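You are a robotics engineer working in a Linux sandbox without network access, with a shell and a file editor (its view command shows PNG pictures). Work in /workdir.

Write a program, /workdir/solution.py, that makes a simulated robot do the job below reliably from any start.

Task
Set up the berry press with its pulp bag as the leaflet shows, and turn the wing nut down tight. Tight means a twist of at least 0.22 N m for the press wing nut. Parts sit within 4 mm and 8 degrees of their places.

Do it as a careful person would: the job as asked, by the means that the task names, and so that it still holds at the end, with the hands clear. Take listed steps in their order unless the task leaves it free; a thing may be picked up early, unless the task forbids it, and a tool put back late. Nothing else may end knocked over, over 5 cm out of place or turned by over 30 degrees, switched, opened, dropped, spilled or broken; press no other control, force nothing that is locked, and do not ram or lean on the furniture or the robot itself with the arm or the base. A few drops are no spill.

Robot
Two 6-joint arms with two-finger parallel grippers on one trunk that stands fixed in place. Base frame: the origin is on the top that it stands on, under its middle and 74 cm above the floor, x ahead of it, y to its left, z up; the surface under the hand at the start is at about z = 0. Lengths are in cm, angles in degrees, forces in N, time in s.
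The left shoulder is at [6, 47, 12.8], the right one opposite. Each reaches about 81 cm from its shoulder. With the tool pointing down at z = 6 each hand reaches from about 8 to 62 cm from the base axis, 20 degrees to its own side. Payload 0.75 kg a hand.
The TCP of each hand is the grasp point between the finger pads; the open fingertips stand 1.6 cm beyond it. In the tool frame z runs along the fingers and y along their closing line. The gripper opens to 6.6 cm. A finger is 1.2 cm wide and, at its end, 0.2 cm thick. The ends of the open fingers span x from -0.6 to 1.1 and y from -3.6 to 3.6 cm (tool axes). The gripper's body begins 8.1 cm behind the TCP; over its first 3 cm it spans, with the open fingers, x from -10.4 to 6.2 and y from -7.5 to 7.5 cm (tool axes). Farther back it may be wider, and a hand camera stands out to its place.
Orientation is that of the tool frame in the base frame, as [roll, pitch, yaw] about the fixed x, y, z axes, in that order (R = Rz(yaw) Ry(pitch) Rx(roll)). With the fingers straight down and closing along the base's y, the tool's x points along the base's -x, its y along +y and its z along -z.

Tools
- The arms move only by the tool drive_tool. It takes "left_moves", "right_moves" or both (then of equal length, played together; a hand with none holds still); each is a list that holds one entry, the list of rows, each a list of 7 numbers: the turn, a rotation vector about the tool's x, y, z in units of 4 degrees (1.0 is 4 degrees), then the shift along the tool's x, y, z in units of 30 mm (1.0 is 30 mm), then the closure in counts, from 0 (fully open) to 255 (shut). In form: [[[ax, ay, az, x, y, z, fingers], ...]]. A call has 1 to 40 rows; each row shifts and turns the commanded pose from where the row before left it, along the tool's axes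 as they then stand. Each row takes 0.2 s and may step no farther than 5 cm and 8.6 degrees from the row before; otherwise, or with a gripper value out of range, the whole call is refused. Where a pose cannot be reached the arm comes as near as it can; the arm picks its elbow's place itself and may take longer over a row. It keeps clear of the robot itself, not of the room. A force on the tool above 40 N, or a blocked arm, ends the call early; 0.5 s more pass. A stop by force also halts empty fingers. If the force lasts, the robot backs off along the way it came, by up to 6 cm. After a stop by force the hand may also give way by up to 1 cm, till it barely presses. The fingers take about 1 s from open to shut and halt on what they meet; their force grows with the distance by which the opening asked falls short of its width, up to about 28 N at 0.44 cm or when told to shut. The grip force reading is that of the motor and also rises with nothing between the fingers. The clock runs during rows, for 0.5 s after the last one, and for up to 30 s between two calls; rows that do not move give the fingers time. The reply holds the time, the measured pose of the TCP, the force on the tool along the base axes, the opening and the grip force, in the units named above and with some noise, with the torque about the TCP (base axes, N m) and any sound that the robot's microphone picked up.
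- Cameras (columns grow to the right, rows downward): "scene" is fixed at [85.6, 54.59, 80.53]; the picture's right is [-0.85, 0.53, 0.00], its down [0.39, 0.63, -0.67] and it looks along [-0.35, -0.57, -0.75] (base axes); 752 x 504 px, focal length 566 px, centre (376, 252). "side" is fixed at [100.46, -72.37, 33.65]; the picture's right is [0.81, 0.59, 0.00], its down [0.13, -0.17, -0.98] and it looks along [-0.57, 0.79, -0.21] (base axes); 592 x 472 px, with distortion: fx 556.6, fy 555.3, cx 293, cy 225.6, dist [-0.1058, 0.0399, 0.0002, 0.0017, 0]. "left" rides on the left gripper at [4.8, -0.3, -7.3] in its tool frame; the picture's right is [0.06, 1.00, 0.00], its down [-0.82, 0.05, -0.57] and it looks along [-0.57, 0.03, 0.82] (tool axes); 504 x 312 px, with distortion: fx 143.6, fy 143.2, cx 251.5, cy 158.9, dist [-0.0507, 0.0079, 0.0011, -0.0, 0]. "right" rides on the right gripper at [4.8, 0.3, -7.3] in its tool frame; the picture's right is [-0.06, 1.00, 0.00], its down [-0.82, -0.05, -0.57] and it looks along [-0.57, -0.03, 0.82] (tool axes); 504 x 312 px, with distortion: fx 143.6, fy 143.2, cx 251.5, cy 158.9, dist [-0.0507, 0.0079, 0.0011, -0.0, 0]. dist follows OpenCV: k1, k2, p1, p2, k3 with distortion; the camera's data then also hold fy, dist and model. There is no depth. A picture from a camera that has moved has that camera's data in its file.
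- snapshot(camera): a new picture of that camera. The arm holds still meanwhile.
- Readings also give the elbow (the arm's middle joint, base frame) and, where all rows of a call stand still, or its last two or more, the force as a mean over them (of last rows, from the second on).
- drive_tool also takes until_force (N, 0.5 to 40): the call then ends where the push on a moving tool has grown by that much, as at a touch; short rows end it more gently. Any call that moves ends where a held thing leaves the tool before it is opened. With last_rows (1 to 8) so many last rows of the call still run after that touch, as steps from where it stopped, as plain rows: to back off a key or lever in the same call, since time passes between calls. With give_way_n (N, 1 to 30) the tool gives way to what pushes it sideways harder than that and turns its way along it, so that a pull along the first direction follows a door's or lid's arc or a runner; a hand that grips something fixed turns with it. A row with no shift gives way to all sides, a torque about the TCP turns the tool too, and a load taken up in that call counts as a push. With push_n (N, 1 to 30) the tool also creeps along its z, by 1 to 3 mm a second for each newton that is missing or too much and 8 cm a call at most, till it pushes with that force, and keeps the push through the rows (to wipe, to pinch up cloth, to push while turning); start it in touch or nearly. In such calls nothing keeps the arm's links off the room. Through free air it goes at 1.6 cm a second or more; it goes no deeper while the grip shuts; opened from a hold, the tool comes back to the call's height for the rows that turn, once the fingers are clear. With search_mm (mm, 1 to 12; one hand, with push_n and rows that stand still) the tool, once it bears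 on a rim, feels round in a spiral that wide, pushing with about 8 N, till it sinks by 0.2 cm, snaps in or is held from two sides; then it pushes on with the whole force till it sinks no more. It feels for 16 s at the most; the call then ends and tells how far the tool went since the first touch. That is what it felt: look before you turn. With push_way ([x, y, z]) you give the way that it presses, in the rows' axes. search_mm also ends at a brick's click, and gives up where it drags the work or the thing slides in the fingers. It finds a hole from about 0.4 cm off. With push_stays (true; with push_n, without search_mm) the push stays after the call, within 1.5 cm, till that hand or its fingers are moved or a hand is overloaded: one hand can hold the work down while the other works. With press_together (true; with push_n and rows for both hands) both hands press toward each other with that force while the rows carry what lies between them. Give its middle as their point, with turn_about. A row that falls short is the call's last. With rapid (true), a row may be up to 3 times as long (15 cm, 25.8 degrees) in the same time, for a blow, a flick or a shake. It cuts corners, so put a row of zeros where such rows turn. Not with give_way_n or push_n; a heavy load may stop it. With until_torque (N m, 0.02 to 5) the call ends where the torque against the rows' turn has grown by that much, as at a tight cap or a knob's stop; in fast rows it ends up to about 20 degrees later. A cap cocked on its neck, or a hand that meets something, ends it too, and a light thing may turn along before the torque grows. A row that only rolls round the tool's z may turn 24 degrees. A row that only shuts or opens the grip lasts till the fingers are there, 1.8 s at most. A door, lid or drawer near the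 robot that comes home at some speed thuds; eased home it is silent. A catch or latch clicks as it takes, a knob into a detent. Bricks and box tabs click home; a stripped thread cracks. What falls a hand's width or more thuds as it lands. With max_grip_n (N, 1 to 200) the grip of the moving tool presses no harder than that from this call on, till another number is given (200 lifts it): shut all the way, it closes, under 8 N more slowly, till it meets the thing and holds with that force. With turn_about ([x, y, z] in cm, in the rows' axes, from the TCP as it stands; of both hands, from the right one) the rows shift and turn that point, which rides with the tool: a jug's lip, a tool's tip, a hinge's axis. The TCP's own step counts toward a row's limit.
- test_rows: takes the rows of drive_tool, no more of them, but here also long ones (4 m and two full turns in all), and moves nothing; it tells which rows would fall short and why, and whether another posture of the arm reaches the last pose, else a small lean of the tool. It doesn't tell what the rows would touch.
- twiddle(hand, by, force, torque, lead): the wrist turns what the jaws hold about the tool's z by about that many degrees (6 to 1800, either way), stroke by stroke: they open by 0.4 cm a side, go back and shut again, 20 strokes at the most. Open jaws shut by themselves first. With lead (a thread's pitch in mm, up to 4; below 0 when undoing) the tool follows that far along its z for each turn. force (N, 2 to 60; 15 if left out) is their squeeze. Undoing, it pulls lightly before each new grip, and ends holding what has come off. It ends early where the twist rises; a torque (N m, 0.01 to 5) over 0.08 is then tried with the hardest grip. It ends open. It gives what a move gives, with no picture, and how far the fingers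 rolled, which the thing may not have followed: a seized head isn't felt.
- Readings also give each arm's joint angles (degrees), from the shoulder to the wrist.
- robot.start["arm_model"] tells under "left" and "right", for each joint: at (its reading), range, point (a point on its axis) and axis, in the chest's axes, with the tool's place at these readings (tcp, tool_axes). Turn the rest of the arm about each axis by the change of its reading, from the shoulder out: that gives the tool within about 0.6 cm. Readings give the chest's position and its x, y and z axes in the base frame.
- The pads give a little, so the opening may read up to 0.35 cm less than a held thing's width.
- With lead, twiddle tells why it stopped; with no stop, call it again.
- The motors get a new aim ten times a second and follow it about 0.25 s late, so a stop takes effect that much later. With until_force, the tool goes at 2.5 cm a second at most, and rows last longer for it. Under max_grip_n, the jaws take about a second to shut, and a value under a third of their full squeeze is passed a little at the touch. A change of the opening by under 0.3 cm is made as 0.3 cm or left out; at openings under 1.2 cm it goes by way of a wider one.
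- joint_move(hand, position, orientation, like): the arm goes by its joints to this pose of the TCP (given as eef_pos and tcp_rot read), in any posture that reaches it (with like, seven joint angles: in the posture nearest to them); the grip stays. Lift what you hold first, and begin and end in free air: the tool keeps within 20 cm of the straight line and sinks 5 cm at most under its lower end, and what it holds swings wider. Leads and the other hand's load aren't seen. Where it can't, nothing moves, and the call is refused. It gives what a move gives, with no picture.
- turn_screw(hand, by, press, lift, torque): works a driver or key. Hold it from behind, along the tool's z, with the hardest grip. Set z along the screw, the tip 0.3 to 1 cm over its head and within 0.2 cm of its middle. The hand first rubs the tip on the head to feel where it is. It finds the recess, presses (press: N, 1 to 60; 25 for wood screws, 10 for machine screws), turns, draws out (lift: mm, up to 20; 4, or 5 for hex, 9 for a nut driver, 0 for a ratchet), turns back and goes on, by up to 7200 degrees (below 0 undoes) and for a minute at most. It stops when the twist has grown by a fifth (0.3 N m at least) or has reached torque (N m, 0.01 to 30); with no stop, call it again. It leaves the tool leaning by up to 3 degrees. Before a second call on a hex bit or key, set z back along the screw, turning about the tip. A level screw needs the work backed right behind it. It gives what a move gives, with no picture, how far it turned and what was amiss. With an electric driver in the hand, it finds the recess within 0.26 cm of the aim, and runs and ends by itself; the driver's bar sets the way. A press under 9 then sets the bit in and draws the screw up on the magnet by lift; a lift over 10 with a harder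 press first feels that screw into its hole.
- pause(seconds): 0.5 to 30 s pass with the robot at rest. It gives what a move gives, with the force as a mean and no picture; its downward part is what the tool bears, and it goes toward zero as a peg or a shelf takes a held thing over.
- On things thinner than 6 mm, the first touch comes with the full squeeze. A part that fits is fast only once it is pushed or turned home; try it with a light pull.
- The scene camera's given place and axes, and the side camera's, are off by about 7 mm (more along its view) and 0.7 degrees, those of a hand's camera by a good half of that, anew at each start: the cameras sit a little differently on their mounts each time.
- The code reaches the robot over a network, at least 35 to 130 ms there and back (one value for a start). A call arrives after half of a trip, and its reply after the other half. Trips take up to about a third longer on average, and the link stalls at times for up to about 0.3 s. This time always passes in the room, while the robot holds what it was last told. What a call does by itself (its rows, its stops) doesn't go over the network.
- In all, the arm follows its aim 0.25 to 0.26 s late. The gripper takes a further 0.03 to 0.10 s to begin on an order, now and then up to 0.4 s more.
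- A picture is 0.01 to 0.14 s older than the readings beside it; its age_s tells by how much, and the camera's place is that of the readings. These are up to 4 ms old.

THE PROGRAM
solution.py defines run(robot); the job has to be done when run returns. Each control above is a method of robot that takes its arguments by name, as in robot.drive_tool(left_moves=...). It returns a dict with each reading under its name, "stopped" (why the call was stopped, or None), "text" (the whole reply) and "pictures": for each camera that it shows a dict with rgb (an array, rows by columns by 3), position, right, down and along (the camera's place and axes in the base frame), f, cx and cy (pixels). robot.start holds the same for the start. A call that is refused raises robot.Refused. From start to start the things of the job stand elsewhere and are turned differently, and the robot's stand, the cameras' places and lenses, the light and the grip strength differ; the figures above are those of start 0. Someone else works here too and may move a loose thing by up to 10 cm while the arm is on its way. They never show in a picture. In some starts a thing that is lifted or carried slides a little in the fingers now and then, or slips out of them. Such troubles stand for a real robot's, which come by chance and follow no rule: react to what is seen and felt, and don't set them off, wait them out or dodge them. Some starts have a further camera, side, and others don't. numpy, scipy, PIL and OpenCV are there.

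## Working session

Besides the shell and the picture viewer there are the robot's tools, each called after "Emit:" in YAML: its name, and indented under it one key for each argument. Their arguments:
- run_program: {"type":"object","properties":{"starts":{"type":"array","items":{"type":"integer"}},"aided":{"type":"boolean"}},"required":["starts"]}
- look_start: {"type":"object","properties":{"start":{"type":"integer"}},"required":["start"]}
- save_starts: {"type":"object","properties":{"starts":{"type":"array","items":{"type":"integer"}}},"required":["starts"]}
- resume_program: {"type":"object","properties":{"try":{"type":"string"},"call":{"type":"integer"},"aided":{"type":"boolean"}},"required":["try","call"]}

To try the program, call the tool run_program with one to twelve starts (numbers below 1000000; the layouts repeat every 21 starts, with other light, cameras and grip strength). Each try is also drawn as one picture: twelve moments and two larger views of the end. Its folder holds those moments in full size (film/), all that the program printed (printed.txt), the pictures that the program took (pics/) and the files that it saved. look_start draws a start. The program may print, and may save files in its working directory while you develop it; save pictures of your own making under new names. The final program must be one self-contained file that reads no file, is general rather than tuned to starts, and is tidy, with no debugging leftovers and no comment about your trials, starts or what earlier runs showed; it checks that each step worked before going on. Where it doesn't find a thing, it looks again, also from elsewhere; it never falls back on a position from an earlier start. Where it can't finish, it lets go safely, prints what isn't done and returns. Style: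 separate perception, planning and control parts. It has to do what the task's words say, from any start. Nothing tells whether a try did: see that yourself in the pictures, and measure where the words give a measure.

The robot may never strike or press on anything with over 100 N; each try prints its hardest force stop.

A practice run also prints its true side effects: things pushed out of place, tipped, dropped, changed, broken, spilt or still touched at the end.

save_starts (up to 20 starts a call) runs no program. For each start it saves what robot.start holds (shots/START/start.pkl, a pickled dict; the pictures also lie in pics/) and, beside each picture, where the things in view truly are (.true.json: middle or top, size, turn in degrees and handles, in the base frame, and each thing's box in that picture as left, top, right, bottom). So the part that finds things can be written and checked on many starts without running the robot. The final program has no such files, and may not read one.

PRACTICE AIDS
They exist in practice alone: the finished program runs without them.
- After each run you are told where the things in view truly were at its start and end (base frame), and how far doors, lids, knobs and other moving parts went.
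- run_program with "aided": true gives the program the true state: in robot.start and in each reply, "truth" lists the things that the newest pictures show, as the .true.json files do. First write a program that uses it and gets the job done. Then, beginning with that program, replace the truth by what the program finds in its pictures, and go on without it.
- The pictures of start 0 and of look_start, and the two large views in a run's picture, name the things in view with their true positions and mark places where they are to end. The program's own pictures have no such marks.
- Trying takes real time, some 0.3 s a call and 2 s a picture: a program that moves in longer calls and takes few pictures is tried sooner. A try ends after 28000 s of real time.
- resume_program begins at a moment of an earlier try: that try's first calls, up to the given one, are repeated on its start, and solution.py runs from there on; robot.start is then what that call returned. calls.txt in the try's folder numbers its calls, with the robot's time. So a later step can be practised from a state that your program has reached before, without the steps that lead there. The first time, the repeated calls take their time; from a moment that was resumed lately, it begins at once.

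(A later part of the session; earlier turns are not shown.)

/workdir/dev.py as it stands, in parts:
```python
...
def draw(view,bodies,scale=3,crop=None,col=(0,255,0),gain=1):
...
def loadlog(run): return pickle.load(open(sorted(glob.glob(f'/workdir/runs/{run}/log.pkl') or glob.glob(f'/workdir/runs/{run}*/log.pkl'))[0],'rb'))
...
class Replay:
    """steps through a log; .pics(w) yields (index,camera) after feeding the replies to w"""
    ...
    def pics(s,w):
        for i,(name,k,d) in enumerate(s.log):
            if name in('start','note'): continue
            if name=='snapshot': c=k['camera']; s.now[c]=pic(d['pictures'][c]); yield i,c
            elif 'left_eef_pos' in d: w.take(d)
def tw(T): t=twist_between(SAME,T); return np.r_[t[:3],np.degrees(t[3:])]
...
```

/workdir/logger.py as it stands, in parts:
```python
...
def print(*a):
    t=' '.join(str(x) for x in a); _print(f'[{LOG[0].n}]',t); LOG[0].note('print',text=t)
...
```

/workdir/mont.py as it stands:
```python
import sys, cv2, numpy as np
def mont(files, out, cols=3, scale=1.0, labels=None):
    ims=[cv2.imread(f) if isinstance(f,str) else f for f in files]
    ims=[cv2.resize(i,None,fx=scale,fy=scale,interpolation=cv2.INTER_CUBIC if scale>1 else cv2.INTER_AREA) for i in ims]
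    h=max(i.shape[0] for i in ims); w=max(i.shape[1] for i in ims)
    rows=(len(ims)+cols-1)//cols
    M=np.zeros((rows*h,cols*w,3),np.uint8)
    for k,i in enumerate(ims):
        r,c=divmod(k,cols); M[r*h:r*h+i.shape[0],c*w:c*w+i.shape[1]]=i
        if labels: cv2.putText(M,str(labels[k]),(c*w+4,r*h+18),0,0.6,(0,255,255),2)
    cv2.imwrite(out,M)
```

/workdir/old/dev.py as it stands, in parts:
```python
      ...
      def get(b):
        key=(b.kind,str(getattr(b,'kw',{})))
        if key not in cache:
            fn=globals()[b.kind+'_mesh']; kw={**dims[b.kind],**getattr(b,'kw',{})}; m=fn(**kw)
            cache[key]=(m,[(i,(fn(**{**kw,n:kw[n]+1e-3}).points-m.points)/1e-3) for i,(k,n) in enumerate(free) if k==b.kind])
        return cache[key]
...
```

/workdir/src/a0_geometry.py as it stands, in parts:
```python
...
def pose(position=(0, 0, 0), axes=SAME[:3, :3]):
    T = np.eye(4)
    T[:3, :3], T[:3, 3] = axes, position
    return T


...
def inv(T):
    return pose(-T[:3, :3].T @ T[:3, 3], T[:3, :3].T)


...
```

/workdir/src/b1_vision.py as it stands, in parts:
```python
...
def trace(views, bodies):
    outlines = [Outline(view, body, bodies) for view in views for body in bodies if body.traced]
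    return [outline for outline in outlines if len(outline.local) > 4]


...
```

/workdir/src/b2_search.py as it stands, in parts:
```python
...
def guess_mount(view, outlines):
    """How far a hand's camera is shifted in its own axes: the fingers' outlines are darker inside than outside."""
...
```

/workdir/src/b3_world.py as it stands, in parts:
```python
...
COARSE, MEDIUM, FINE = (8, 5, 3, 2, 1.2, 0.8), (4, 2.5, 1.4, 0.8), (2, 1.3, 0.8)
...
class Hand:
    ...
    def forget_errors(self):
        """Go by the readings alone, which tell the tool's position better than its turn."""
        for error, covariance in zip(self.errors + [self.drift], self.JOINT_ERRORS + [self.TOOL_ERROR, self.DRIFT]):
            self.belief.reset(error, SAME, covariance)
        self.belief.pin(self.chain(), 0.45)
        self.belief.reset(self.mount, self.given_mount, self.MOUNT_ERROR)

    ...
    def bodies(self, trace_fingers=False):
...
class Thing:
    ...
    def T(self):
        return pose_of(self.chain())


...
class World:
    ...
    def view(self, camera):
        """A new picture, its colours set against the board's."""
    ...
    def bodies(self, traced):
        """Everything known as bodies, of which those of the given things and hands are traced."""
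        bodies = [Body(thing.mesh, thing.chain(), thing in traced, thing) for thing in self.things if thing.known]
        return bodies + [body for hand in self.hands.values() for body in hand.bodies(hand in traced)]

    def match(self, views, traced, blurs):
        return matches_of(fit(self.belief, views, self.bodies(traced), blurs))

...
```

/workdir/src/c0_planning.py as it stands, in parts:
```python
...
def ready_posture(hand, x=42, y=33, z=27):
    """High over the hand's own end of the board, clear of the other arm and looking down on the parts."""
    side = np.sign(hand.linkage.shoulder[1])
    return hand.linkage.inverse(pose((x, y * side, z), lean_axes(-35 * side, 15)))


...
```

Emit:
run_program:
  starts: [117,118,119,120,121,122]
  aided: true

```text
start 117: the program ran to its end; ended at 1272 s after 1008 calls; force stops 1, the hardest at 40 N; side effects: press yoke was dropped, not set down; press nut was dropped, not set down; press ring was dropped, not set down; picture: runs/039_start117/film.png
truly, at the start (base frame, cm): berry press base middle [42.9, -2.9, 9.3], turned 89.0 degrees; drain grate middle [56.3, -14.5, 2.2], turned 89.0 degrees; berry pulp bag middle [58.8, -29.3, 2.9], turned 28.0 degrees; slatted press drum middle [40.2, -28.3, 4.4], turned 110.0 degrees; half-round press plate middle [36.0, 14.2, 2.5], turned 89.0 degrees; press block middle [31.6, 24.4, 1.9], turned 99.0 degrees; half-round press plate middle [44.8, 29.9, 2.5], turned -16.0 degrees; press block middle [57.7, 19.0, 1.9], turned -169.0 degrees; press yoke middle [59.9, -2.8, 2.2], turned -176.0 degrees; thrust ring middle [49.9, 9.4, 1.4], turned -118.0 degrees; press wing nut middle [57.0, 28.2, 2.3], turned 171.0 degrees; leaflet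 middle [21.0, -2.6, 14.2], turned 89.0 degrees; project board middle [37.4, -2.8, 0.5], turned 89.0 degrees
truly, at the end (base frame, cm): berry press base middle [41.4, -1.4, 9.3], turned 82.0 degrees; berry pulp bag middle [41.4, -1.3, 6.3], turned 82.0 degrees; slatted press drum middle [41.5, -1.4, 7.2], turned 63.0 degrees; half-round press plate middle [44.0, -1.7, 9.9], turned -97.0 degrees; press block middle [41.0, -3.4, 11.9], turned 83.0 degrees; half-round press plate middle [38.8, -1.0, 9.9], turned 82.0 degrees; press block middle [41.7, 0.8, 11.9], turned -97.0 degrees; press yoke middle [41.3, -1.3, 13.6], turned -99.0 degrees; thrust ring middle [41.5, -1.4, 15.4], turned -14.0 degrees; press wing nut middle [32.8, 5.7, 2.3], turned -69.0 degrees; project board middle [37.4, -2.8, 0.5], turned 89.0 degrees; leaflet middle [21.0, -2.6, 14.2], turned 89.0 degrees
[622] DROP yoke [-19. -16.  14.]
[623] Setback: the right hand is empty
[632]  find yoke True was 0.00 moved 14.1 [-19.2 -16.   -0. ] tilt 0
[632]     match 0.78 err 0.2 true tilt 0 z 2.2
[712] DROP ring [ 8. -5. 22.]
[713] Setback: the left hand is empty
[722]  find ring True was 0.00 moved 23.2 [ 13.6 -10.   -0.1] tilt 0
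[722]     match 0.76 err 0.3 true tilt 180 z 1.4
[802] DROP nut [ 21. -12.  25.]
[803] Setback: the left hand is empty
[812]  find nut True was 0.00 moved 25.4 [ 21.3 -11.8  -0.1] tilt 0
[812]     match 0.74 err 0.4 true tilt 0 z 2.3
[826] Setback: the left hand is empty
[836]  find nut True was 0.00 moved 3.6 [ 21.2 -11.6  -0.1] tilt 0
[836]     match 0.73 err 0.3 true tilt 0 z 2.3
[848] Setback: the left hand is empty
[860]  find nut True was 0.00 moved 3.0 [ 21.3 -11.4  -0.1] tilt 0
[860]     match 0.74 err 0.3 true tilt 0 z 2.3
[957] Setback: the left hand is blocked
[964] Setback: the left hand is empty
[974]  find nut True was 0.00 moved 20.6 [7.4 9.  0.2] tilt 0
[974]     match 0.70 err 0.2 true tilt 0 z 2.3
[974] Setback: the nut is out of reach
[980] Setback: the nut is out of reach
[984] Setback: the nut is out of reach
[988] Setback: the nut is out of reach
[994] Setback: the nut is out of reach
[998] Setback: the nut is out of reach
[1002] Setback: the nut is out of reach
[1008] Giving up: couldn't seat the nut
[1008] Not done: the nut isn't in its place; the nut isn't tight

start 118: the program ran to its end; ended at 881 s after 715 calls; force stops 0; side effects: none; picture: runs/039_start118/film.png
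truly, at the start (base frame, cm): berry press base middle [39.2, -1.1, 9.3], turned 87.0 degrees; drain grate middle [52.1, -13.2, 2.2], turned 87.0 degrees; berry pulp bag middle [50.3, -31.0, 2.9], turned 98.0 degrees; slatted press drum middle [34.7, -21.9, 4.4], turned 87.0 degrees; half-round press plate middle [32.9, 16.3, 2.5], turned 87.0 degrees; press block middle [38.4, 25.2, 1.9], turned 89.0 degrees; half-round press plate middle [43.1, 15.8, 2.5], turned -93.0 degrees; press block middle [38.6, 30.2, 1.9], turned 85.0 degrees; press yoke middle [54.9, 11.5, 2.2], turned 137.0 degrees; thrust ring middle [60.2, 0.2, 1.4], turned -43.0 degrees; press wing nut middle [59.3, 30.7, 2.3], turned -107.0 degrees; leaflet middle [17.3, 0.0, 14.2], turned 87.0 degrees; project board middle [33.7, -0.8, 0.5], turned 87.0 degrees
truly, at the end (base frame, cm): berry press base middle [39.2, -1.1, 9.3], turned 87.0 degrees; berry pulp bag middle [39.3, -1.3, 6.3], turned 53.0 degrees; slatted press drum middle [39.1, -1.0, 7.2], turned 33.0 degrees; half-round press plate middle [36.5, -0.9, 9.9], turned 87.0 degrees; press block middle [39.0, -3.1, 11.9], turned -93.0 degrees; half-round press plate middle [41.9, -1.1, 9.9], turned -93.0 degrees; press block middle [39.4, 1.1, 11.9], turned -92.0 degrees; press yoke middle [39.1, -1.0, 13.6], turned 88.0 degrees; thrust ring middle [39.2, -1.2, 15.4], turned -11.0 degrees; press wing nut middle [39.2, -1.1, 18.3], turned 88.0 degrees; project board middle [33.7, -0.8, 0.5], turned 87.0 degrees; leaflet middle [17.3, 0.0, 14.2], turned 87.0 degrees
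[600] DROP ring [ 0.  0. 23.]
[601] Setback: the right hand is empty
[610]  find ring True was 0.00 moved 8.7 [ 0.1 -0.  13.9] tilt 2
[610]     match 0.62 err 0.4 true tilt 0 z 15.4
[635] DROP nut [ 1. -0. 20.]
[636] Setback: the left hand is empty
[645]  find nut True was 0.00 moved 26.5 [19.5 -1.1  1.2] tilt 91
[645]     match 0.77 err 0.4 true tilt 90 z 2.2
[715] Giving up: practice ends here
[715] Not done: the nut isn't tight

start 119: the program ran to its end; ended at 956 s after 810 calls; force stops 0; side effects: none; picture: runs/039_start119/film.png
truly, at the start (base frame, cm): berry press base middle [45.7, -3.8, 9.3], turned 85.0 degrees; drain grate middle [61.6, -8.3, 2.2], turned -104.0 degrees; berry pulp bag middle [60.8, -35.7, 2.9], turned 101.0 degrees; slatted press drum middle [41.9, -24.7, 4.4], turned 180.0 degrees; half-round press plate middle [40.0, 13.7, 2.5], turned 85.0 degrees; press block middle [41.6, 22.2, 1.9], turned 91.0 degrees; half-round press plate middle [50.2, 12.9, 2.5], turned -95.0 degrees; press block middle [44.1, 29.6, 1.9], turned 180.0 degrees; press yoke middle [63.9, 8.3, 2.2], turned -118.0 degrees; thrust ring middle [49.4, -15.1, 1.4], turned -8.0 degrees; press wing nut middle [62.4, 28.8, 2.3], turned 17.0 degrees; leaflet middle [23.9, -2.0, 14.2], turned 85.0 degrees; project board middle [40.2, -3.3, 0.5], turned 85.0 degrees
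truly, at the end (base frame, cm): berry press base middle [45.7, -3.8, 9.3], turned 85.0 degrees; berry pulp bag middle [45.7, -4.0, 6.3], turned -175.0 degrees; slatted press drum middle [45.6, -3.7, 7.2], turned 168.0 degrees; half-round press plate middle [43.0, -3.8, 9.9], turned 87.0 degrees; press block middle [45.3, -5.9, 11.9], turned 88.0 degrees; half-round press plate middle [48.4, -4.0, 9.9], turned -94.0 degrees; press block middle [45.8, -1.7, 11.9], turned -92.0 degrees; press yoke middle [45.6, -3.8, 13.6], turned -94.0 degrees; thrust ring middle [45.6, -3.9, 15.4], turned -7.0 degrees; press wing nut middle [45.7, -3.8, 18.3], turned -95.0 degrees; leaflet middle [23.9, -2.0, 14.2], turned 85.0 degrees; project board middle [40.2, -3.4, 0.5], turned 85.0 degrees
[546] DROP yoke [ 5. -9. 19.]
[547] Setback: the left hand is empty
[556]  find yoke True was 0.00 moved 18.9 [ 5.1 -9.9 -0.1] tilt 0
[556]     match 0.76 err 0.4 true tilt 0 z 2.2
[627]     match 0.33 err 0.4 true tilt 0 z 1.4
[642] DROP ring [-10.  -5.  10.]
[643] Setback: the right hand is empty
[652]  find ring True was 0.00 moved 10.3 [-10.3  -4.4  -0.1] tilt 0
[652]     match 0.74 err 0.4 true tilt 0 z 1.4
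[657]     match 0.33 err 0.4 true tilt 0 z 1.4
[731] DROP nut [14. -9. 14.]
[732] Setback: the left hand is empty
[741]  find nut True was 0.00 moved 13.4 [11.8 -7.8  1.2] tilt 87
[741]     match 0.69 err 0.4 true tilt 90 z 2.2
[810] Giving up: practice ends here
[810] Not done: the nut isn't tight

start 120: the program ran to its end; ended at 1104 s after 763 calls; force stops 0; side effects: none; picture: runs/039_start120/film.png
truly, at the start (base frame, cm): berry press base middle [40.2, 0.1, 9.3], turned 83.0 degrees; drain grate middle [55.6, -11.6, 2.2], turned -6.0 degrees; berry pulp bag middle [51.5, -32.5, 2.9], turned -172.0 degrees; slatted press drum middle [35.9, -22.8, 4.4], turned 83.0 degrees; half-round press plate middle [35.1, 17.8, 2.5], turned 83.0 degrees; press block middle [38.4, 28.2, 1.9], turned -122.0 degrees; half-round press plate middle [45.2, 16.6, 2.5], turned -97.0 degrees; press block middle [64.7, 29.8, 1.9], turned 178.0 degrees; press yoke middle [56.0, 18.1, 2.2], turned 152.0 degrees; thrust ring middle [55.1, -1.5, 1.4], turned -87.0 degrees; press wing nut middle [55.0, 32.0, 2.3], turned -65.0 degrees; leaflet middle [18.5, 2.6, 14.2], turned 83.0 degrees; project board middle [34.7, 0.7, 0.5], turned 83.0 degrees
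truly, at the end (base frame, cm): berry press base middle [40.2, 0.1, 9.3], turned 83.0 degrees; berry pulp bag middle [40.3, 0.0, 6.3], turned 144.0 degrees; slatted press drum middle [40.3, 0.0, 7.2], turned -21.0 degrees; half-round press plate middle [37.6, 0.4, 9.9], turned 84.0 degrees; press block middle [40.4, 2.1, 11.9], turned 84.0 degrees; half-round press plate middle [43.0, -0.2, 9.9], turned -96.0 degrees; press block middle [39.8, -1.9, 11.9], turned -96.0 degrees; press yoke middle [40.2, 0.2, 13.6], turned 84.0 degrees; thrust ring middle [51.0, 0.5, 1.4], turned -97.0 degrees; press wing nut middle [55.0, 32.0, 2.3], turned -65.0 degrees; leaflet middle [18.5, 2.6, 14.2], turned 83.0 degrees; project board middle [34.7, 0.7, 0.5], turned 83.0 degrees
[603] DROP yoke [ 19. -15.  14.]
[604] Setback: the left hand is empty
[613]  find yoke True was 0.00 moved 13.8 [ 19.  -14.6  -0.1] tilt 0
[613]     match 0.75 err 0.3 true tilt 0 z 2.2
[685]     match 0.43 err 0.4 true tilt 0 z 1.4
[701] DROP ring [ 1. -8. 14.]
[702] Setback: the right hand is empty
[711]  find ring True was 0.00 moved 14.3 [  1.6 -10.7  -0.1] tilt 0
[711]     match 0.72 err 0.3 true tilt 180 z 1.4
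[711] Setback: the ring is out of reach
[715] Setback: the ring is out of reach
[721] Setback: the ring is out of reach
[725] Setback: the ring is out of reach
[729] Setback: the ring is out of reach
[735] Setback: the ring is out of reach
[739] Setback: the ring is out of reach
[743] Setback: the ring is out of reach
[749] Setback: the ring is out of reach
[753] Setback: the ring is out of reach
[757] Setback: the ring is out of reach
[763] Giving up: couldn't seat the ring
[763] Not done: the ring isn't in its place; the nut isn't in its place; the nut isn't tight

start 121: the program ran to its end; ended at 2027 s after 1149 calls; force stops 0; side effects: none; picture: runs/039_start121/film.png
truly, at the start (base frame, cm): berry press base middle [42.0, 1.0, 9.3], turned 94.0 degrees; drain grate middle [59.9, -10.0, 2.2], turned -148.0 degrees; berry pulp bag middle [57.8, -30.8, 2.9], turned 27.0 degrees; slatted press drum middle [41.3, -18.7, 4.4], turned 177.0 degrees; half-round press plate middle [33.6, 17.4, 2.5], turned 94.0 degrees; press block middle [38.0, 27.0, 1.9], turned 96.0 degrees; half-round press plate middle [44.9, 19.1, 2.5], turned -65.0 degrees; press block middle [34.9, 35.2, 1.8], turned 135.0 degrees; press yoke middle [60.9, 17.0, 2.2], turned -94.0 degrees; thrust ring middle [54.7, 1.0, 1.4], turned 0.0 degrees; press wing nut middle [60.1, 35.7, 2.3], turned -79.0 degrees; leaflet middle [20.2, -0.7, 14.2], turned 94.0 degrees; project board middle [36.6, 0.6, 0.5], turned 94.0 degrees
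truly, at the end (base frame, cm): berry press base middle [42.0, 0.9, 9.3], turned 94.0 degrees; berry pulp bag middle [41.9, 0.8, 6.3], turned 63.0 degrees; slatted press drum middle [42.1, 1.0, 7.2], turned 131.0 degrees; half-round press plate middle [39.4, 0.8, 9.9], turned 94.0 degrees; press block middle [42.4, -1.1, 11.9], turned -86.0 degrees; half-round press plate middle [44.8, 1.2, 9.9], turned -85.0 degrees; press block middle [42.3, 3.2, 12.0], turned 93.0 degrees; press yoke middle [45.2, 3.0, 13.8], turned -79.0 degrees; thrust ring middle [54.7, 1.0, 1.4], turned 0.0 degrees; press wing nut middle [60.1, 35.7, 2.3], turned -79.0 degrees; project board middle [36.6, 0.6, 0.5], turned 94.0 degrees; leaflet middle [20.2, -0.7, 14.2], turned 94.0 degrees
err 5.7 true tilt 6 z 13.8
[1035]  find yoke False was 0.00 moved 0.0 [ 1.2 -2.5 17.2] tilt 1
[1035]     match 0.00 err 5.7 true tilt 6 z 13.8
[1042]  find yoke False was 0.00 moved 0.0 [ 1.2 -2.5 17.2] tilt 1
[1042]     match 0.00 err 5.7 true tilt 6 z 13.8
[1049]  find yoke False was 0.00 moved 0.0 [ 1.2 -2.5 17.2] tilt 1
[1049]     match 0.00 err 5.7 true tilt 6 z 13.8
[1051] Setback: the yoke is out of sight
[1055]  find yoke False was 0.00 moved 0.0 [ 1.2 -2.5 17.2] tilt 1
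[1055]     match 0.00 err 5.7 true tilt 6 z 13.8
[1060]  find yoke False was 0.00 moved 0.0 [ 1.2 -2.5 17.2] tilt 1
[1060]     match 0.00 err 5.7 true tilt 6 z 13.8
[1067]     match 0.34 err 0.3 true tilt 6 z 12.0
[1067]  find yoke False was 0.00 moved 0.0 [ 1.2 -2.5 17.2] tilt 1
[1067]     match 0.00 err 5.7 true tilt 6 z 13.8
[1074]  find yoke False was 0.00 moved 0.0 [ 1.2 -2.5 17.2] tilt 1
[1074]     match 0.00 err 5.7 true tilt 6 z 13.8
[1081]  find yoke False was 0.00 moved 0.0 [ 1.2 -2.5 17.2] tilt 1
[1081]     match 0.00 err 5.7 true tilt 6 z 13.8
[1088]  find yoke False was 0.00 moved 0.0 [ 1.2 -2.5 17.2] tilt 1
[1088]     match 0.00 err 5.7 true tilt 6 z 13.8
[1095]  find yoke False was 0.00 moved 0.0 [ 1.2 -2.5 17.2] tilt 1
[1095]     match 0.00 err 5.7 true tilt 6 z 13.8
[1097] Setback: the yoke is out of sight
[1101]  find yoke False was 0.00 moved 0.0 [ 1.2 -2.5 17.2] tilt 1
[1101]     match 0.00 err 5.7 true tilt 6 z 13.8
[1106]  find yoke False was 0.00 moved 0.0 [ 1.2 -2.5 17.2] tilt 1
[1106]     match 0.00 err 5.7 true tilt 6 z 13.8
[1113]     match 0.35 err 0.3 true tilt 6 z 12.0
[1113]  find yoke False was 0.00 moved 0.0 [ 1.2 -2.5 17.2] tilt 1
[1113]     match 0.00 err 5.7 true tilt 6 z 13.8
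[1120]  find yoke False was 0.00 moved 0.0 [ 1.2 -2.5 17.2] tilt 1
[1120]     match 0.00 err 5.7 true tilt 6 z 13.8
[1127]  find yoke False was 0.00 moved 0.0 [ 1.2 -2.5 17.2] tilt 1
[1127]     match 0.00 err 5.7 true tilt 6 z 13.8
[1134]  find yoke False was 0.00 moved 0.0 [ 1.2 -2.5 17.2] tilt 1
[1134]     match 0.00 err 5.7 true tilt 6 z 13.8
[1141]  find yoke False was 0.00 moved 0.0 [ 1.2 -2.5 17.2] tilt 1
[1141]     match 0.00 err 5.7 true tilt 6 z 13.8
[1143] Setback: the yoke is out of sight
[1149]  find yoke False was 0.00 moved 0.0 [ 1.2 -2.5 17.2] tilt 1
[1149]     match 0.00 err 5.7 true tilt 6 z 13.8
[1149] Giving up: couldn't seat the yoke
[1149] Not done: the yoke isn't in its place; the ring isn't in its place; the nut isn't in its place; the nut isn't tight

start 122: the program ran to its end; ended at 3206 s after 1587 calls; force stops 0; side effects: none; picture: runs/039_start122/film.png
truly, at the start (base frame, cm): berry press base middle [43.2, 0.4, 9.3], turned 95.0 degrees; drain grate middle [57.5, -9.9, 2.2], turned 95.0 degrees; berry pulp bag middle [55.8, -32.4, 2.9], turned 83.0 degrees; slatted press drum middle [42.4, -19.5, 4.4], turned -81.0 degrees; half-round press plate middle [34.7, 16.8, 2.5], turned 95.0 degrees; press block middle [39.0, 26.4, 1.9], turned 97.0 degrees; half-round press plate middle [44.9, 17.6, 2.5], turned -85.0 degrees; press block middle [35.5, 32.7, 1.9], turned -61.0 degrees; press yoke middle [62.4, 17.4, 2.2], turned -97.0 degrees; thrust ring middle [62.4, 3.8, 1.4], turned 7.0 degrees; press wing nut middle [28.0, 30.5, 2.3], turned -74.0 degrees; leaflet middle [21.4, -1.3, 14.2], turned 95.0 degrees; project board middle [37.7, 0.0, 0.5], turned 95.0 degrees
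truly, at the end (base frame, cm): berry press base middle [43.2, 0.4, 9.3], turned 95.0 degrees; berry pulp bag middle [43.3, 0.5, 6.3], turned 143.0 degrees; slatted press drum middle [43.1, 0.4, 7.2], turned -130.0 degrees; half-round press plate middle [40.6, 0.2, 9.9], turned 94.0 degrees; press block middle [43.3, -1.7, 11.9], turned -86.0 degrees; half-round press plate middle [45.9, 0.6, 9.9], turned -85.0 degrees; press block middle [42.9, 2.5, 11.9], turned 94.0 degrees; press yoke middle [43.1, 0.5, 13.6], turned -86.0 degrees; thrust ring middle [43.2, 0.4, 15.4], turned -17.0 degrees; press wing nut middle [28.0, 30.5, 2.3], turned -74.0 degrees; leaflet middle [21.4, -1.3, 14.2], turned 95.0 degrees; project board middle [37.7, 0.0, 0.5], turned 95.0 degrees
  match 0.00 err 4.3 true tilt 0 z 15.4
[1526]  find yoke False was 0.00 moved 0.0 [ 8.9 52.9 -1. ] tilt 0
[1526]     match 0.00 err 54.6 true tilt 0 z 13.6
[1533]  find ring False was 0.00 moved 0.0 [ 0.1  0.1 18.2] tilt 0
[1533]     match 0.00 err 4.3 true tilt 0 z 15.4
[1533]  find yoke False was 0.00 moved 0.0 [ 8.9 52.9 -1. ] tilt 0
[1533]     match 0.00 err 54.6 true tilt 0 z 13.6
[1535] Setback: the yoke is out of sight
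[1539]  find ring False was 0.00 moved 0.0 [ 0.1  0.1 18.2] tilt 0
[1539]     match 0.00 err 4.3 true tilt 0 z 15.4
[1539]  find yoke False was 0.00 moved 0.0 [ 8.9 52.9 -1. ] tilt 0
[1539]     match 0.00 err 54.6 true tilt 0 z 13.6
[1544]  find ring False was 0.00 moved 0.0 [ 0.1  0.1 18.2] tilt 0
[1544]     match 0.00 err 4.3 true tilt 0 z 15.4
[1544]  find yoke False was 0.00 moved 0.0 [ 8.9 52.9 -1. ] tilt 0
[1544]     match 0.00 err 54.6 true tilt 0 z 13.6
[1551]  find ring False was 0.00 moved 0.0 [ 0.1  0.1 18.2] tilt 0
[1551]     match 0.00 err 4.3 true tilt 0 z 15.4
[1551]  find yoke False was 0.00 moved 0.0 [ 8.9 52.9 -1. ] tilt 0
[1551]     match 0.00 err 54.6 true tilt 0 z 13.6
[1558]  find ring False was 0.00 moved 0.0 [ 0.1  0.1 18.2] tilt 0
[1558]     match 0.00 err 4.3 true tilt 0 z 15.4
[1558]  find yoke False was 0.00 moved 0.0 [ 8.9 52.9 -1. ] tilt 0
[1558]     match 0.00 err 54.6 true tilt 0 z 13.6
[1565]  find ring False was 0.00 moved 0.0 [ 0.1  0.1 18.2] tilt 0
[1565]     match 0.00 err 4.3 true tilt 0 z 15.4
[1565]  find yoke False was 0.00 moved 0.0 [ 8.9 52.9 -1. ] tilt 0
[1565]     match 0.00 err 54.6 true tilt 0 z 13.6
[1572]  find ring False was 0.00 moved 0.0 [ 0.1  0.1 18.2] tilt 0
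[1572]     match 0.00 err 4.3 true tilt 0 z 15.4
[1572]  find yoke False was 0.00 moved 0.0 [ 8.9 52.9 -1. ] tilt 0
[1572]     match 0.00 err 54.6 true tilt 0 z 13.6
[1579]  find ring False was 0.00 moved 0.0 [ 0.1  0.1 18.2] tilt 0
[1579]     match 0.00 err 4.3 true tilt 0 z 15.4
[1579]  find yoke False was 0.00 moved 0.0 [ 8.9 52.9 -1. ] tilt 0
[1579]     match 0.00 err 54.6 true tilt 0 z 13.6
[1581] Setback: the yoke is out of sight
[1587]  find ring False was 0.00 moved 0.0 [ 0.1  0.1 18.2] tilt 0
[1587]     match 0.00 err 4.3 true tilt 0 z 15.4
[1587]  find yoke False was 0.00 moved 0.0 [ 8.9 52.9 -1. ] tilt 0
[1587]     match 0.00 err 54.6 true tilt 0 z 13.6
[1587] Giving up: couldn't seat the yoke
[1587] Not done: the yoke isn't in its place; the ring isn't in its place; the nut isn't in its place; the nut isn't tight
```

```bash
cd /workdir && export OMP_NUM_THREADS=1 OPENBLAS_NUM_THREADS=1; python tl.py 039_start117 812 965 nut | grep "#\|LOOK" | cut -c1-150 | sed "s/LOOK \[[^]]*\]/L/"
```

```text
812 L 
812 #  find nut True was 0.00 moved 25.4 [ 21.3 -11.8  -0.1] tilt 0
812 #     match 0.74 err 0.4 true tilt 0 z 2.3
812 # grasp nut left cost 0.7 skew 0 base lean 27
817 L  nut 0.73 [55.25 18.27  0.89] tilt 0.1 err [ 0.35 -0.14 -0.02  0.    0.07]
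820 L  nut 0.71 [55.24 18.27  0.9 ] tilt 0.1
825 L  nut 0.62 [55.17 18.34  0.94] tilt 1.3
826 # Setback: the left hand is empty
826 # recover
836 L 
836 #  find nut True was 0.00 moved 3.6 [ 21.2 -11.6  -0.1] tilt 0
836 #     match 0.73 err 0.3 true tilt 0 z 2.3
836 # grasp nut left cost 0.7 skew 0 base lean 27
841 L  nut 0.73 [55.05 18.15  0.9 ] tilt 0.0 err [ 0.25 -0.15 -0.01 -0.31  0.03]
844 L  nut 0.69 [55.05 18.15  0.9 ] tilt 0.0
847 L  nut 0.62 [55.37 18.05  0.76] tilt 0.0
848 # Setback: the left hand is empty
848 # recover
860 L 
860 #  find nut True was 0.00 moved 3.0 [ 21.3 -11.4  -0.1] tilt 0
860 #     match 0.74 err 0.3 true tilt 0 z 2.3
860 # grasp nut left cost 0.9 skew 0 base lean 27
865 L  nut 0.7 [54.93 18.18  0.9 ] tilt 0.1 err [ 0.33 -0.12 -0.01 -0.35  0.06]
867 L  nut 0.61 [54.94 18.19  0.91] tilt 0.1
880 L  nut 0.36 [55.4  18.59  0.8 ] tilt 5.3
884 L  nut 0.38 [54.67 18.99  3.63] tilt 6.7 err [ 0.19 -0.27  0.01  8.14  5.71]
884 # carry nut left cost 0.9 skew 0 base lean 27
888 L  nut 0.43 [43.16 -2.84 18.1 ] tilt 2.3 err [-0.02 -0.19  0.09  5.93 -4.68]
888 # lower nut left cost 0.5 skew 0 base lean 29
894 L  nut 0.44 [42.95 -2.86 18.64] tilt 0.4 err [ 0.04 -0.17  0.03  5.68 -7.56]
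915 L  nut 0.53 [42.99 -2.97 17.17] tilt 7.7 err [ 0.06 -0.08  0.05  2.08 -0.33]
934 L  nut 0.65 [42.67 -2.58 16.98] tilt 1.0 err [ 0.08 -0.01  0.07 -0.94  0.99]
951 L  nut 0.6 [42.67 -2.59 17.39] tilt 5.9 err [ 0.13 -0.06 -0.02 -0.3   0.92]
957 # Setback: the left hand is blocked
957 # recover
962 L  nut 0.04 [40.91 -0.7  17.51] tilt 2.4 err [ 8.14 -6.45 16.6  13.65  2.35]
962 #  find base True was 0.34 moved 0.9 [0. 0. 0.] tilt 0
964 # Setback: the left hand is empty
964 # recover
```

```bash
cd /workdir && head -12 runs/039_start121/printed.txt; echo; head -24 runs/039_start122/printed.txt; ls runs/039_start12[12]/*.pkl | xargs -n1 basename | tr '\n' ' '
```

```text
[625] DROP yoke [ 1. -2. 17.]
[626] Setback: the left hand is empty
[635]     match 0.33 err 0.6 true tilt 6 z 12.0
[635]  find yoke False was 0.00 moved 0.0 [ 1.2 -2.5 17.2] tilt 1
[635]     match 0.00 err 5.7 true tilt 6 z 13.8
[640]     match 0.31 err 0.6 true tilt 6 z 12.0
[640]  find yoke False was 0.00 moved 0.0 [ 1.2 -2.5 17.2] tilt 1
[640]     match 0.00 err 5.7 true tilt 6 z 13.8
[647]     match 0.25 err 0.6 true tilt 6 z 12.0
[647]  find yoke False was 0.00 moved 0.0 [ 1.2 -2.5 17.2] tilt 1
[647]     match 0.00 err 5.7 true tilt 6 z 13.8
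[654]     match 0.32 err 0.5 true tilt 6 z 12.0

[391]  find block True was 0.06 moved 5.4 [23.9 -2.9 -0.1] tilt 0
[391]     match 0.71 err 0.7 true tilt 0 z 1.9
[391] Setback: the block isn't where it was
[572] DROP yoke [ 13. -18.  11.]
[573] Setback: the left hand is empty
[582]  find yoke True was 0.00 moved 11.2 [ 12.5 -17.5  -0. ] tilt 0
[582]     match 0.73 err 1.0 true tilt 0 z 2.2
[665] DROP ring [ 0.  0. 18.]
[666] Setback: the left hand is empty
[675]  find ring False was 0.00 moved 0.0 [ 0.   0.1 18.2] tilt 0
[675]     match 0.00 err 4.3 true tilt 0 z 15.4
[675]     match 0.35 err 0.9 true tilt 0 z 13.6
[680]  find ring False was 0.00 moved 0.0 [ 0.   0.1 18.2] tilt 0
[680]     match 0.00 err 4.3 true tilt 0 z 15.4
[680]     match 0.33 err 0.9 true tilt 0 z 13.6
[687]  find ring False was 0.00 moved 0.0 [ 0.   0.1 18.2] tilt 0
[687]     match 0.00 err 4.3 true tilt 0 z 15.4
[687]     match 0.25 err 0.9 true tilt 0 z 13.6
[694]  find ring False was 0.00 moved 0.0 [ 0.   0.1 18.2] tilt 0
[694]     match 0.00 err 4.3 true tilt 0 z 15.4
[694]     match 0.34 err 0.9 true tilt 0 z 13.6
[701]  find ring False was 0.00 moved 0.0 [ 0.   0.1 18.2] tilt 0
[701]     match 0.00 err 4.3 true tilt 0 z 15.4
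[701]     match 0.34 err 0.9 true tilt 0 z 13.6
find_635_block.pkl find_635_yoke.pkl find_640_block.pkl find_640_yoke.pkl find_647_block.pkl find_647_yoke.pkl find_654_block.pkl find_654_yoke.pkl find_661_block.pkl find_661_yoke.pkl find_668_block.pkl find_668_yoke.pkl find_675_block.pkl find_675_yoke.pkl find_681_block.pkl log.pkl find_391_block.pkl find_582_yoke.pkl find_675_ring.pkl find_675_yoke.pkl find_680_ring.pkl find_680_yoke.pkl find_687_ring.pkl find_687_yoke.pkl find_694_ring.pkl find_694_yoke.pkl find_701_ring.pkl find_701_yoke.pkl find_708_ring.pkl find_708_yoke.pkl find_715_ring.pkl log.pkl 
```

```bash
cd /workdir && export OMP_NUM_THREADS=1 OPENBLAS_NUM_THREADS=1; python tl.py 039_start117 820 826 nut | grep -v "#\|LOOK"; python tl.py 039_start117 845 848 nut | grep -v "#\|LOOK"; python tl.py 039_start117 866 964 nut | grep -v "#\|LOOK" | cut -c1-75; python - <<'EOF'
import sys; sys.path.insert(0,'/workdir')
from dev import *
for name,k,d in loadlog('039_start117'):
    if name!='note' and d.get('stopped'): print(d['n'],d['stopped'])
EOF
python show.py 039_start117 880:h,892:h,892:si,913:h,913:si,949:si 2 220
```

```text
821 l [55.22 18.37  2.06] lag [-0.02  0.11  0.06] F [-10   6   1] w 4.35
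822 l [55.34 18.36  1.99] lag [ 0.1   0.09 -0.01] F [-10   6   1] w 4.35
823 l [55.33 18.27  2.05] lag [0.09 0.   0.05] F [-5  4  1] w 4.35
824 l [55.29 18.28  2.04] lag [0.05 0.01 0.04] F [-9  6  1] w 2.53
826   >> ['stopped in row 6 (left hand): the held thing left the tool; the commanded pose is now the measured one']
845 l [55.08 18.11  1.99] lag [ 0.03 -0.03 -0.01] F [-10   4   1] w 4.3
846 l [55.21 18.07  2.01] lag [ 0.16 -0.07  0.01] F [-8  4  1] w 2.53
848   >> ['stopped in row 6 (left hand): the held thing left the tool; the commanded pose is now the measured one']
866 l [54.15 18.45  3.77] lag [ 0.03 -0.07 -0.01] F [-10   6   1] w 4.35
868 l [55.14 18.02  2.34] lag [ 0.18 -0.16  0.34] F [-11   7   5] w 4.35
869 l [55.2  17.99  2.33] lag [ 0.26 -0.2   0.32] F [ 2 -2  7] w 4.34
870 l [55.2  17.99  2.32] lag [ 0.26 -0.2   0.31] F [ 5 -6  7] w 4.34
871 l [55.21 18.    2.32] lag [ 0.26 -0.19  0.31] F [ 8 -6  7] w 4.34
872 l [55.2  17.99  2.32] lag [ 0.25 -0.19  0.31] F [10 -7  8] w 4.34
873 l [55.2  18.    2.32] lag [ 0.26 -0.18  0.31] F [10 -6  7] w 4.34
874 l [55.17 18.05  2.33] lag [ 0.23 -0.13  0.32] F [ 7 -5  6] w 4.35
875 l [55.07 18.08  2.32] lag [ 0.13 -0.1   0.31] F [ 6 -5  7] w 4.34
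876 l [55.07 18.08  2.31] lag [ 0.13 -0.11  0.3 ] F [ 8 -6  9] w 4.34
877 l [55.07 18.08  2.31] lag [ 0.13 -0.1   0.3 ] F [ 9 -5 10] w 4.34
878 l [55.08 18.09  2.31] lag [ 0.13 -0.1   0.3 ] F [ 4 -2  9] w 4.34
879 l [55.45 18.94  2.31] lag [0.49 0.76 0.3 ] F [ 4  0 10] w 2.42
881 l [55.03 18.79  3.4 ] lag [-0.35  0.19 -0.9 ] F [ 1 -1 -6] w 2.42
885 l [42.84 -2.83 18.27] lag [-0.19  0.17 -0.96] F [-14  16  -8] w 2.42
889 l [42.98 -2.88 17.42] lag [-0.01  0.04 -1.14] F [ 20 -21   4] w 2.4
890 l [42.97 -2.78 18.  ] lag [-0.04  0.14 -0.55] F [ 6 -5 -4] w 2.4
891 l [42.94 -2.89 18.67] lag [-0.07  0.04  0.12] F [-4  5 -8] w 2.4
895 l [42.84 -2.8  17.67] lag [-0.16  0.13 -0.58] F [ 18 -18   5] w 2.4
896 l [42.79 -2.98 18.42] lag [-0.22 -0.04  0.16] F [-4  4 -7] w 2.4
897 l [42.92 -2.99 18.46] lag [-0.1  -0.05  0.22] F [-9  9 -3] w 2.4
898 l [43.1  -3.05 18.02] lag [ 0.08 -0.11 -0.23] F [-2  2  0] w 2.4
899 l [42.98 -2.8  18.04] lag [-0.04  0.13 -0.2 ] F [ 14 -18   3] w 2.4
900 l [43.15 -2.88 18.21] lag [ 0.12  0.06 -0.04] F [  9 -11   0] w 2.4
901 l [43.04 -2.82 18.47] lag [0.02 0.12 0.22] F [ 0  0 -5] w 2.4
902 l [43.15 -3.03 18.42] lag [ 0.13 -0.08  0.18] F [ 3 -2  2] w 2.4
903 l [42.89 -2.81 17.99] lag [-0.12  0.12 -0.26] F [-2  2  1] w 2.4
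904 l [42.99 -2.9  18.4 ] lag [-0.03  0.04  0.16] F [-14  17  -8] w 2.4
905 l [43.17 -3.04 18.17] lag [ 0.14 -0.1  -0.07] F [ 2 -1  4] w 2.4
906 l [42.93 -2.93 17.38] lag [-0.08 -0.01 -0.55] F [ 17 -18   4] w 2.4
907 l [42.92 -2.91 17.32] lag [-0.09  0.01 -0.35] F [ 15 -19   4] w 2.4
908 l [42.92 -2.93 17.32] lag [-0.1 -0.  -0.1] F [ 15 -18   5] w 2.4
909 l [42.92 -2.93 17.32] lag [-0.1   0.    0.15] F [ 14 -17   6] w 2.4
910 l [42.94 -3.   17.3 ] lag [-0.09 -0.06  0.38] F [ 13 -17   8] w 2.38
911 l [42.94 -3.   17.3 ] lag [-0.1  -0.05  0.63] F [ 13 -16   8] w 2.38
912 l [42.91 -2.98 17.26] lag [-0.12 -0.02  0.66] F [-6  4 -1] w 2.38
916 l [43.11 -2.93 17.08] lag [ 0.09  0.02 -0.61] F [-7  9 -6] w 2.34
917 l [42.98 -2.73 17.77] lag [-0.04  0.21  0.09] F [-1  1 -4] w 2.34
918 l [43.07 -2.86 17.9 ] lag [0.04 0.09 0.22] F [-2  2 -2] w 2.34
919 l [43.16 -3.08 16.87] lag [ 0.13 -0.15 -0.81] F [ 6 -8  2] w 2.34
920 l [42.92 -2.85 17.71] lag [-0.11  0.08  0.03] F [ 1  0 -5] w 2.27
921 l [42.88 -2.99 17.73] lag [-0.15 -0.05  0.06] F [ 1  1 -2] w 2.27
922 l [43.01 -3.05 17.75] lag [-0.03 -0.1   0.08] F [ 2 -4 -1] w 2.27
923 l [43.09 -2.92 17.33] lag [ 0.07  0.02 -0.35] F [ 5 -6 -1] w 2.27
924 l [43.   -2.86 17.69] lag [-0.02  0.08  0.02] F [ 0  0 -5] w 2.27
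925 l [43.07 -2.89 17.4 ] lag [ 0.04  0.05 -0.05] F [  7 -10   1] w 2.27
926 l [43.06 -2.9  17.37] lag [0.02 0.05 0.18] F [ 12 -14   4] w 2.27
927 l [43.03 -2.96 16.95] lag [-0.   -0.02  0.01] F [ 6 -7 -1] w 2.26
928 l [43.07 -3.   17.08] lag [ 0.03 -0.06  0.09] F [ 8 -9  2] w 2.26
929 l [43.06 -3.06 16.9 ] lag [ 0.02 -0.13 -0.09] F [-10  11 -10] w 2.27
930 l [43.07 -3.06 16.9 ] lag [ 0.03 -0.13 -0.09] F [ 7 -8 -2] w 2.27
931 l [43.01 -2.92 16.92] lag [-0.02  0.02 -0.07] F [ -8   6 -10] w 2.27
935 l [42.58 -2.56 17.1 ] lag [-0.27  0.09 -0.4 ] F [ 3 -3 -3] w 2.24
936 l [42.76 -2.64 18.1 ] lag [-0.11  0.03  0.62] F [-6  8 -7] w 2.22
937 l [42.86 -2.72 17.27] lag [-0.   -0.06 -0.21] F [-4  4 -1] w 2.19
938 l [42.77 -2.66 17.35] lag [-0.09  0.   -0.13] F [ -9  10 -10] w 2.18
939 l [42.77 -2.66 17.73] lag [-0.09  0.    0.25] F [-7  8 -5] w 2.18
940 l [42.98 -2.68 17.73] lag [ 0.12 -0.01  0.25] F [-3  3  0] w 2.18
941 l [42.75 -2.82 16.89] lag [-0.11 -0.17 -0.6 ] F [-6  6 -6] w 2.11
942 l [42.73 -2.7  17.1 ] lag [-0.13 -0.05 -0.38] F [-2 -1 -8] w 2.1
943 l [42.79 -2.61 17.55] lag [-0.07  0.04  0.07] F [-4  3 -6] w 2.1
944 l [43.17 -2.65 17.69] lag [0.3  0.02 0.22] F [ 14 -18   7] w 2.05
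945 l [42.83 -2.62 17.5 ] lag [-0.03  0.03  0.02] F [ 12 -14   5] w 2.05
946 l [42.83 -2.68 17.44] lag [-0.02 -0.02  0.19] F [ 12 -16   4] w 2.03
947 l [42.83 -2.71 17.41] lag [-0.03 -0.04  0.41] F [ 14 -18   7] w 2.03
948 l [42.83 -2.71 17.39] lag [-0.03 -0.04  0.65] F [ 15 -19   8] w 2.03
952 l [41.89 -1.21 18.26] lag [0.1  0.31 0.97] F [-4  6 -3] w 1.86
953 l [41.93 -1.13 17.45] lag [0.14 0.38 0.15] F [ 4 -3 10] w 1.84
954 l [41.7  -1.3  17.36] lag [-0.09  0.21  0.07] F [ 5 -5 10] w 1.12
955 l [41.69 -1.3  17.36] lag [-0.09  0.21  0.07] F [-6  7  2] w 1.12
956 l [41.71 -1.31 17.38] lag [-0.08  0.19  0.08] F [-6  9  1] w 1.12
957 l [41.72 -1.31 17.39] lag [ 0.01 -0.    0.01] F [ 1 -2 -1] w 1.12
958   >> ['stops so far: 1, the hardest at 40 N', 'stopped in row 8 (left h
964   >> ['stops so far: 1, the hardest at 40 N', 'stopped in row 6 (left h
826 stopped in row 6 (left hand): the held thing left the tool; the commanded pose is now the measured one
848 stopped in row 6 (left hand): the held thing left the tool; the commanded pose is now the measured one
958 stopped in row 8 (left hand): the force on the tool passed its limit at 40 N (the readings are from after the stop); the commanded pose is now the measured one
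964 stopped in row 6 (left hand): the held thing left the tool; the commanded pose is now the measured one
```

View /workdir/tmp/a.png

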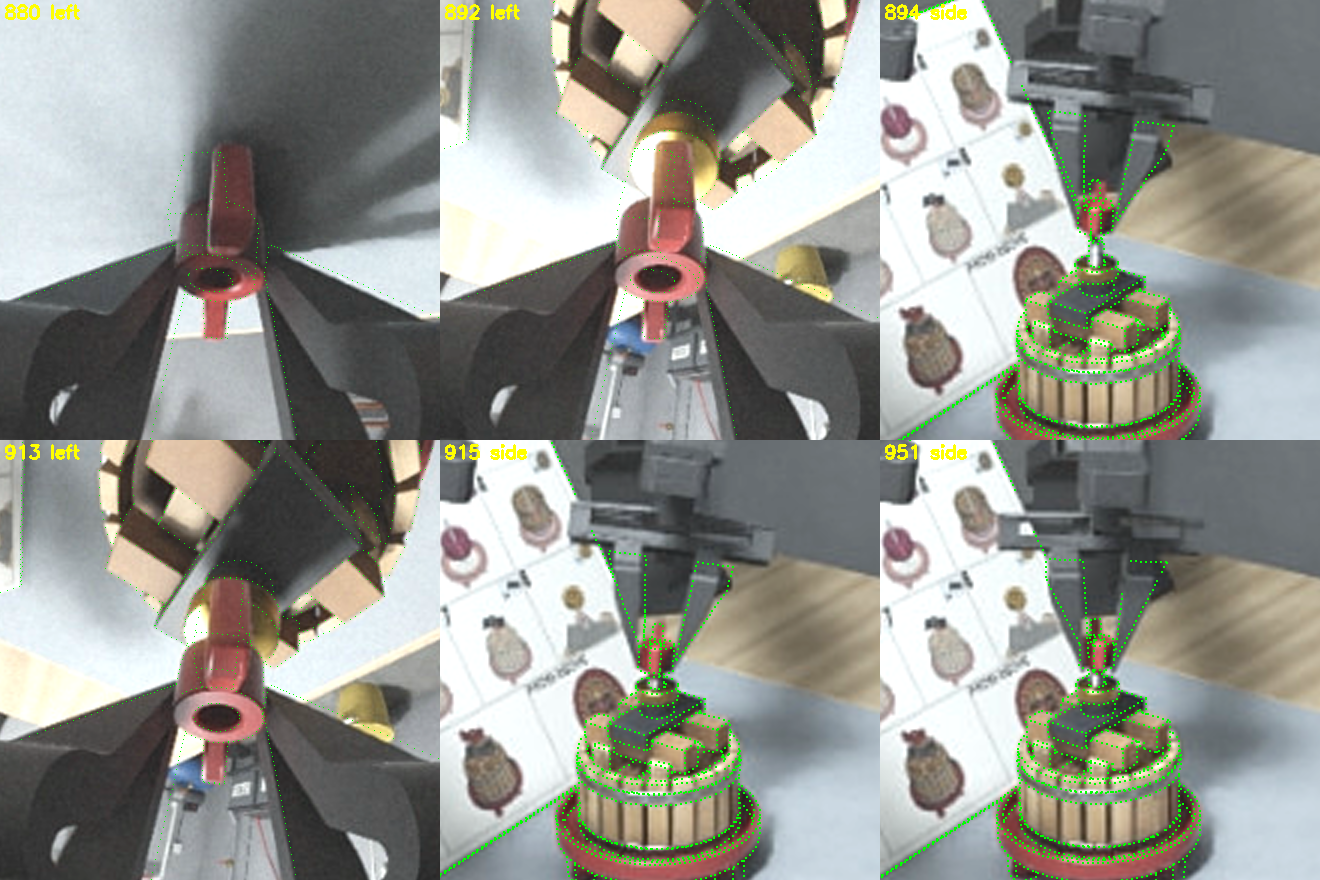

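```bash
cd /workdir && export OMP_NUM_THREADS=1 OPENBLAS_NUM_THREADS=1; cat > t15.py <<'EOF'
"""t15.py runs: the mount calibration on each picture taken at the ready posture"""
from dev import *
for run in sys.argv[1:]:
  for path in sorted(glob.glob(f'runs/{run}*')):
    r=Replay(os.path.basename(path)); w=World(r); R={'left':[],'right':[]}
    for i,c in r.pics(w):
        h=w.hands.get(c)
        if h and np.abs(h.q-ready_posture(h)).max()<4 and h.width>6.4 and (i%3==0 or len(R[c])<1 or 850<r.log[i][2]['n']<862):
            h.forget_errors(); v=w.view(c); g=guess_mount(v,trace([v],h.bodies(True))); h.mount.T=h.mount.T@pose(g); m=w.match([v],[h],FINE)
            R[c].append(np.r_[r.log[i][2]['n'],h.width,g,tw(inv(h.given_mount)@h.mount.T)[:3],m.get(h,0)])
    for c,A in R.items():
        A=np.array(A); med=np.median(A,0); bad=A[np.linalg.norm(A[:,5:8]-med[5:8],axis=1)>.2]
        print(path[5:],c,len(A),med[5:],'bad',len(bad),*bad[:2])
EOF
python t15.py 039_start117; python - <<'EOF'
import sys; sys.path.insert(0,'/workdir')
from dev import *
for name,k,d in loadlog('039_start117'):
    if name!='note' and 848<=d['n']<=862: print(d['n'],name,k.get('camera',''),d.get('left_gripper_width'))
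    if k=='look' and d['n'] in (817,841,860,865,867,880,894):
        print(d['n'],[tw(inv(d['hands']['left'][0])@T) for n,c,T in d['views'] if c=='left'])
EOF
```

```text
039_start117 left 8 [-0.29 -0.2   1.    0.57] bad 2 [ 7.    6.59  0.    0.1   0.    0.04  0.08 -0.01  0.59] [259.     6.59   0.     0.1    0.     0.04   0.08  -0.02   0.6 ]
039_start117 right 14 [-0.11  0.26  0.12  0.53] bad 0
817 [array([  4.71,  -0.25,  -7.33, -28.25, -26.55,  83.43])]
841 [array([  4.71,  -0.25,  -7.31, -28.26, -26.56,  83.43])]
848 drive_tool  0.0
849 joint_move  0.0
850 drive_tool  0.61
851 drive_tool  0.61
852 drive_tool  0.61
853 drive_tool  0.61
854 drive_tool  6.54
855 snapshot left None
856 snapshot right None
857 snapshot scene None
858 snapshot side None
859 snapshot left None
860 snapshot right None
860 [array([  4.31,  -0.55,  -6.35, -28.2 , -26.28,  83.15])]
861 drive_tool  4.35
862 drive_tool  4.35
865 [array([  4.32,  -0.54,  -6.38, -28.19, -26.32,  83.18])]
867 [array([  4.32,  -0.54,  -6.38, -28.19, -26.33,  83.18])]
880 [array([  4.32,  -0.54,  -6.39, -28.16, -26.35,  83.18])]
894 [array([  4.32,  -0.54,  -6.4 , -28.16, -26.33,  83.18])]
```

```bash
cd /workdir && export OMP_NUM_THREADS=1 OPENBLAS_NUM_THREADS=1; cat > /tmp/a.py <<'EOF'
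import sys; sys.path.insert(0,'/workdir')
from dev import *
r=Replay('039_start117'); w=World(r); ims=[]
for i,c in r.pics(w):
    h=w.hands.get(c); n=r.log[i][2]['n']
    if c=='left' and np.abs(h.q-ready_posture(h)).max()<4 and h.width>6.4:
        h.forget_errors(); v=w.view(c); g=guess_mount(v,trace([v],h.bodies(True))); h.mount.T=h.mount.T@pose(g); m=w.match([v],[h],FINE)
        print(n,g,round(m[h],2),end='; ')
        if n in (7,855): ims.append(draw(v,h.bodies(True),1.6))
mont(ims,'tmp/a.png',2)
EOF
python /tmp/a.py
```

```text
7 [0.  0.1 0. ] 0.59; 11 [0.  0.1 0. ] 0.6; 93 [0.  0.1 0. ] 0.63; 173 [0.  0.1 0. ] 0.6; 259 [0.  0.1 0. ] 0.6; 328 [-0.2  -0.3   1.05] 0.51; 386 [-0.2  -0.3   1.05] 0.53; 453 [-0.2  -0.3   1.05] 0.53; 721 [-0.2  -0.3   1.05] 0.46; 781 [-0.2  -0.3   1.05] 0.55; 811 [-0.2  -0.3   1.05] 0.58; 835 [-0.2  -0.3   1.05] 0.53; 855 [-0.2  -0.3   1.05] 0.57; 859 [-0.2  -0.3   1.05] 0.56; 973 [-0.2  -0.3   1.05] 0.58; 975 [-0.2  -0.3   1.05] 0.57; 979 [-0.2  -0.3   1.05] 0.58; 983 [-0.2  -0.3   1.05] 0.57; 987 [-0.2  -0.3   1.05] 0.58; 989 [-0.2  -0.3   1.05] 0.57; 993 [-0.2  -0.3   1.05] 0.55; 997 [-0.2  -0.3   1.05] 0.58; 1001 [-0.2  -0.3   1.05] 0.57; 1003 [-0.2  -0.3   1.05] 0.54; 1007 [-0.2  -0.3   1.05] 0.56; 
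```

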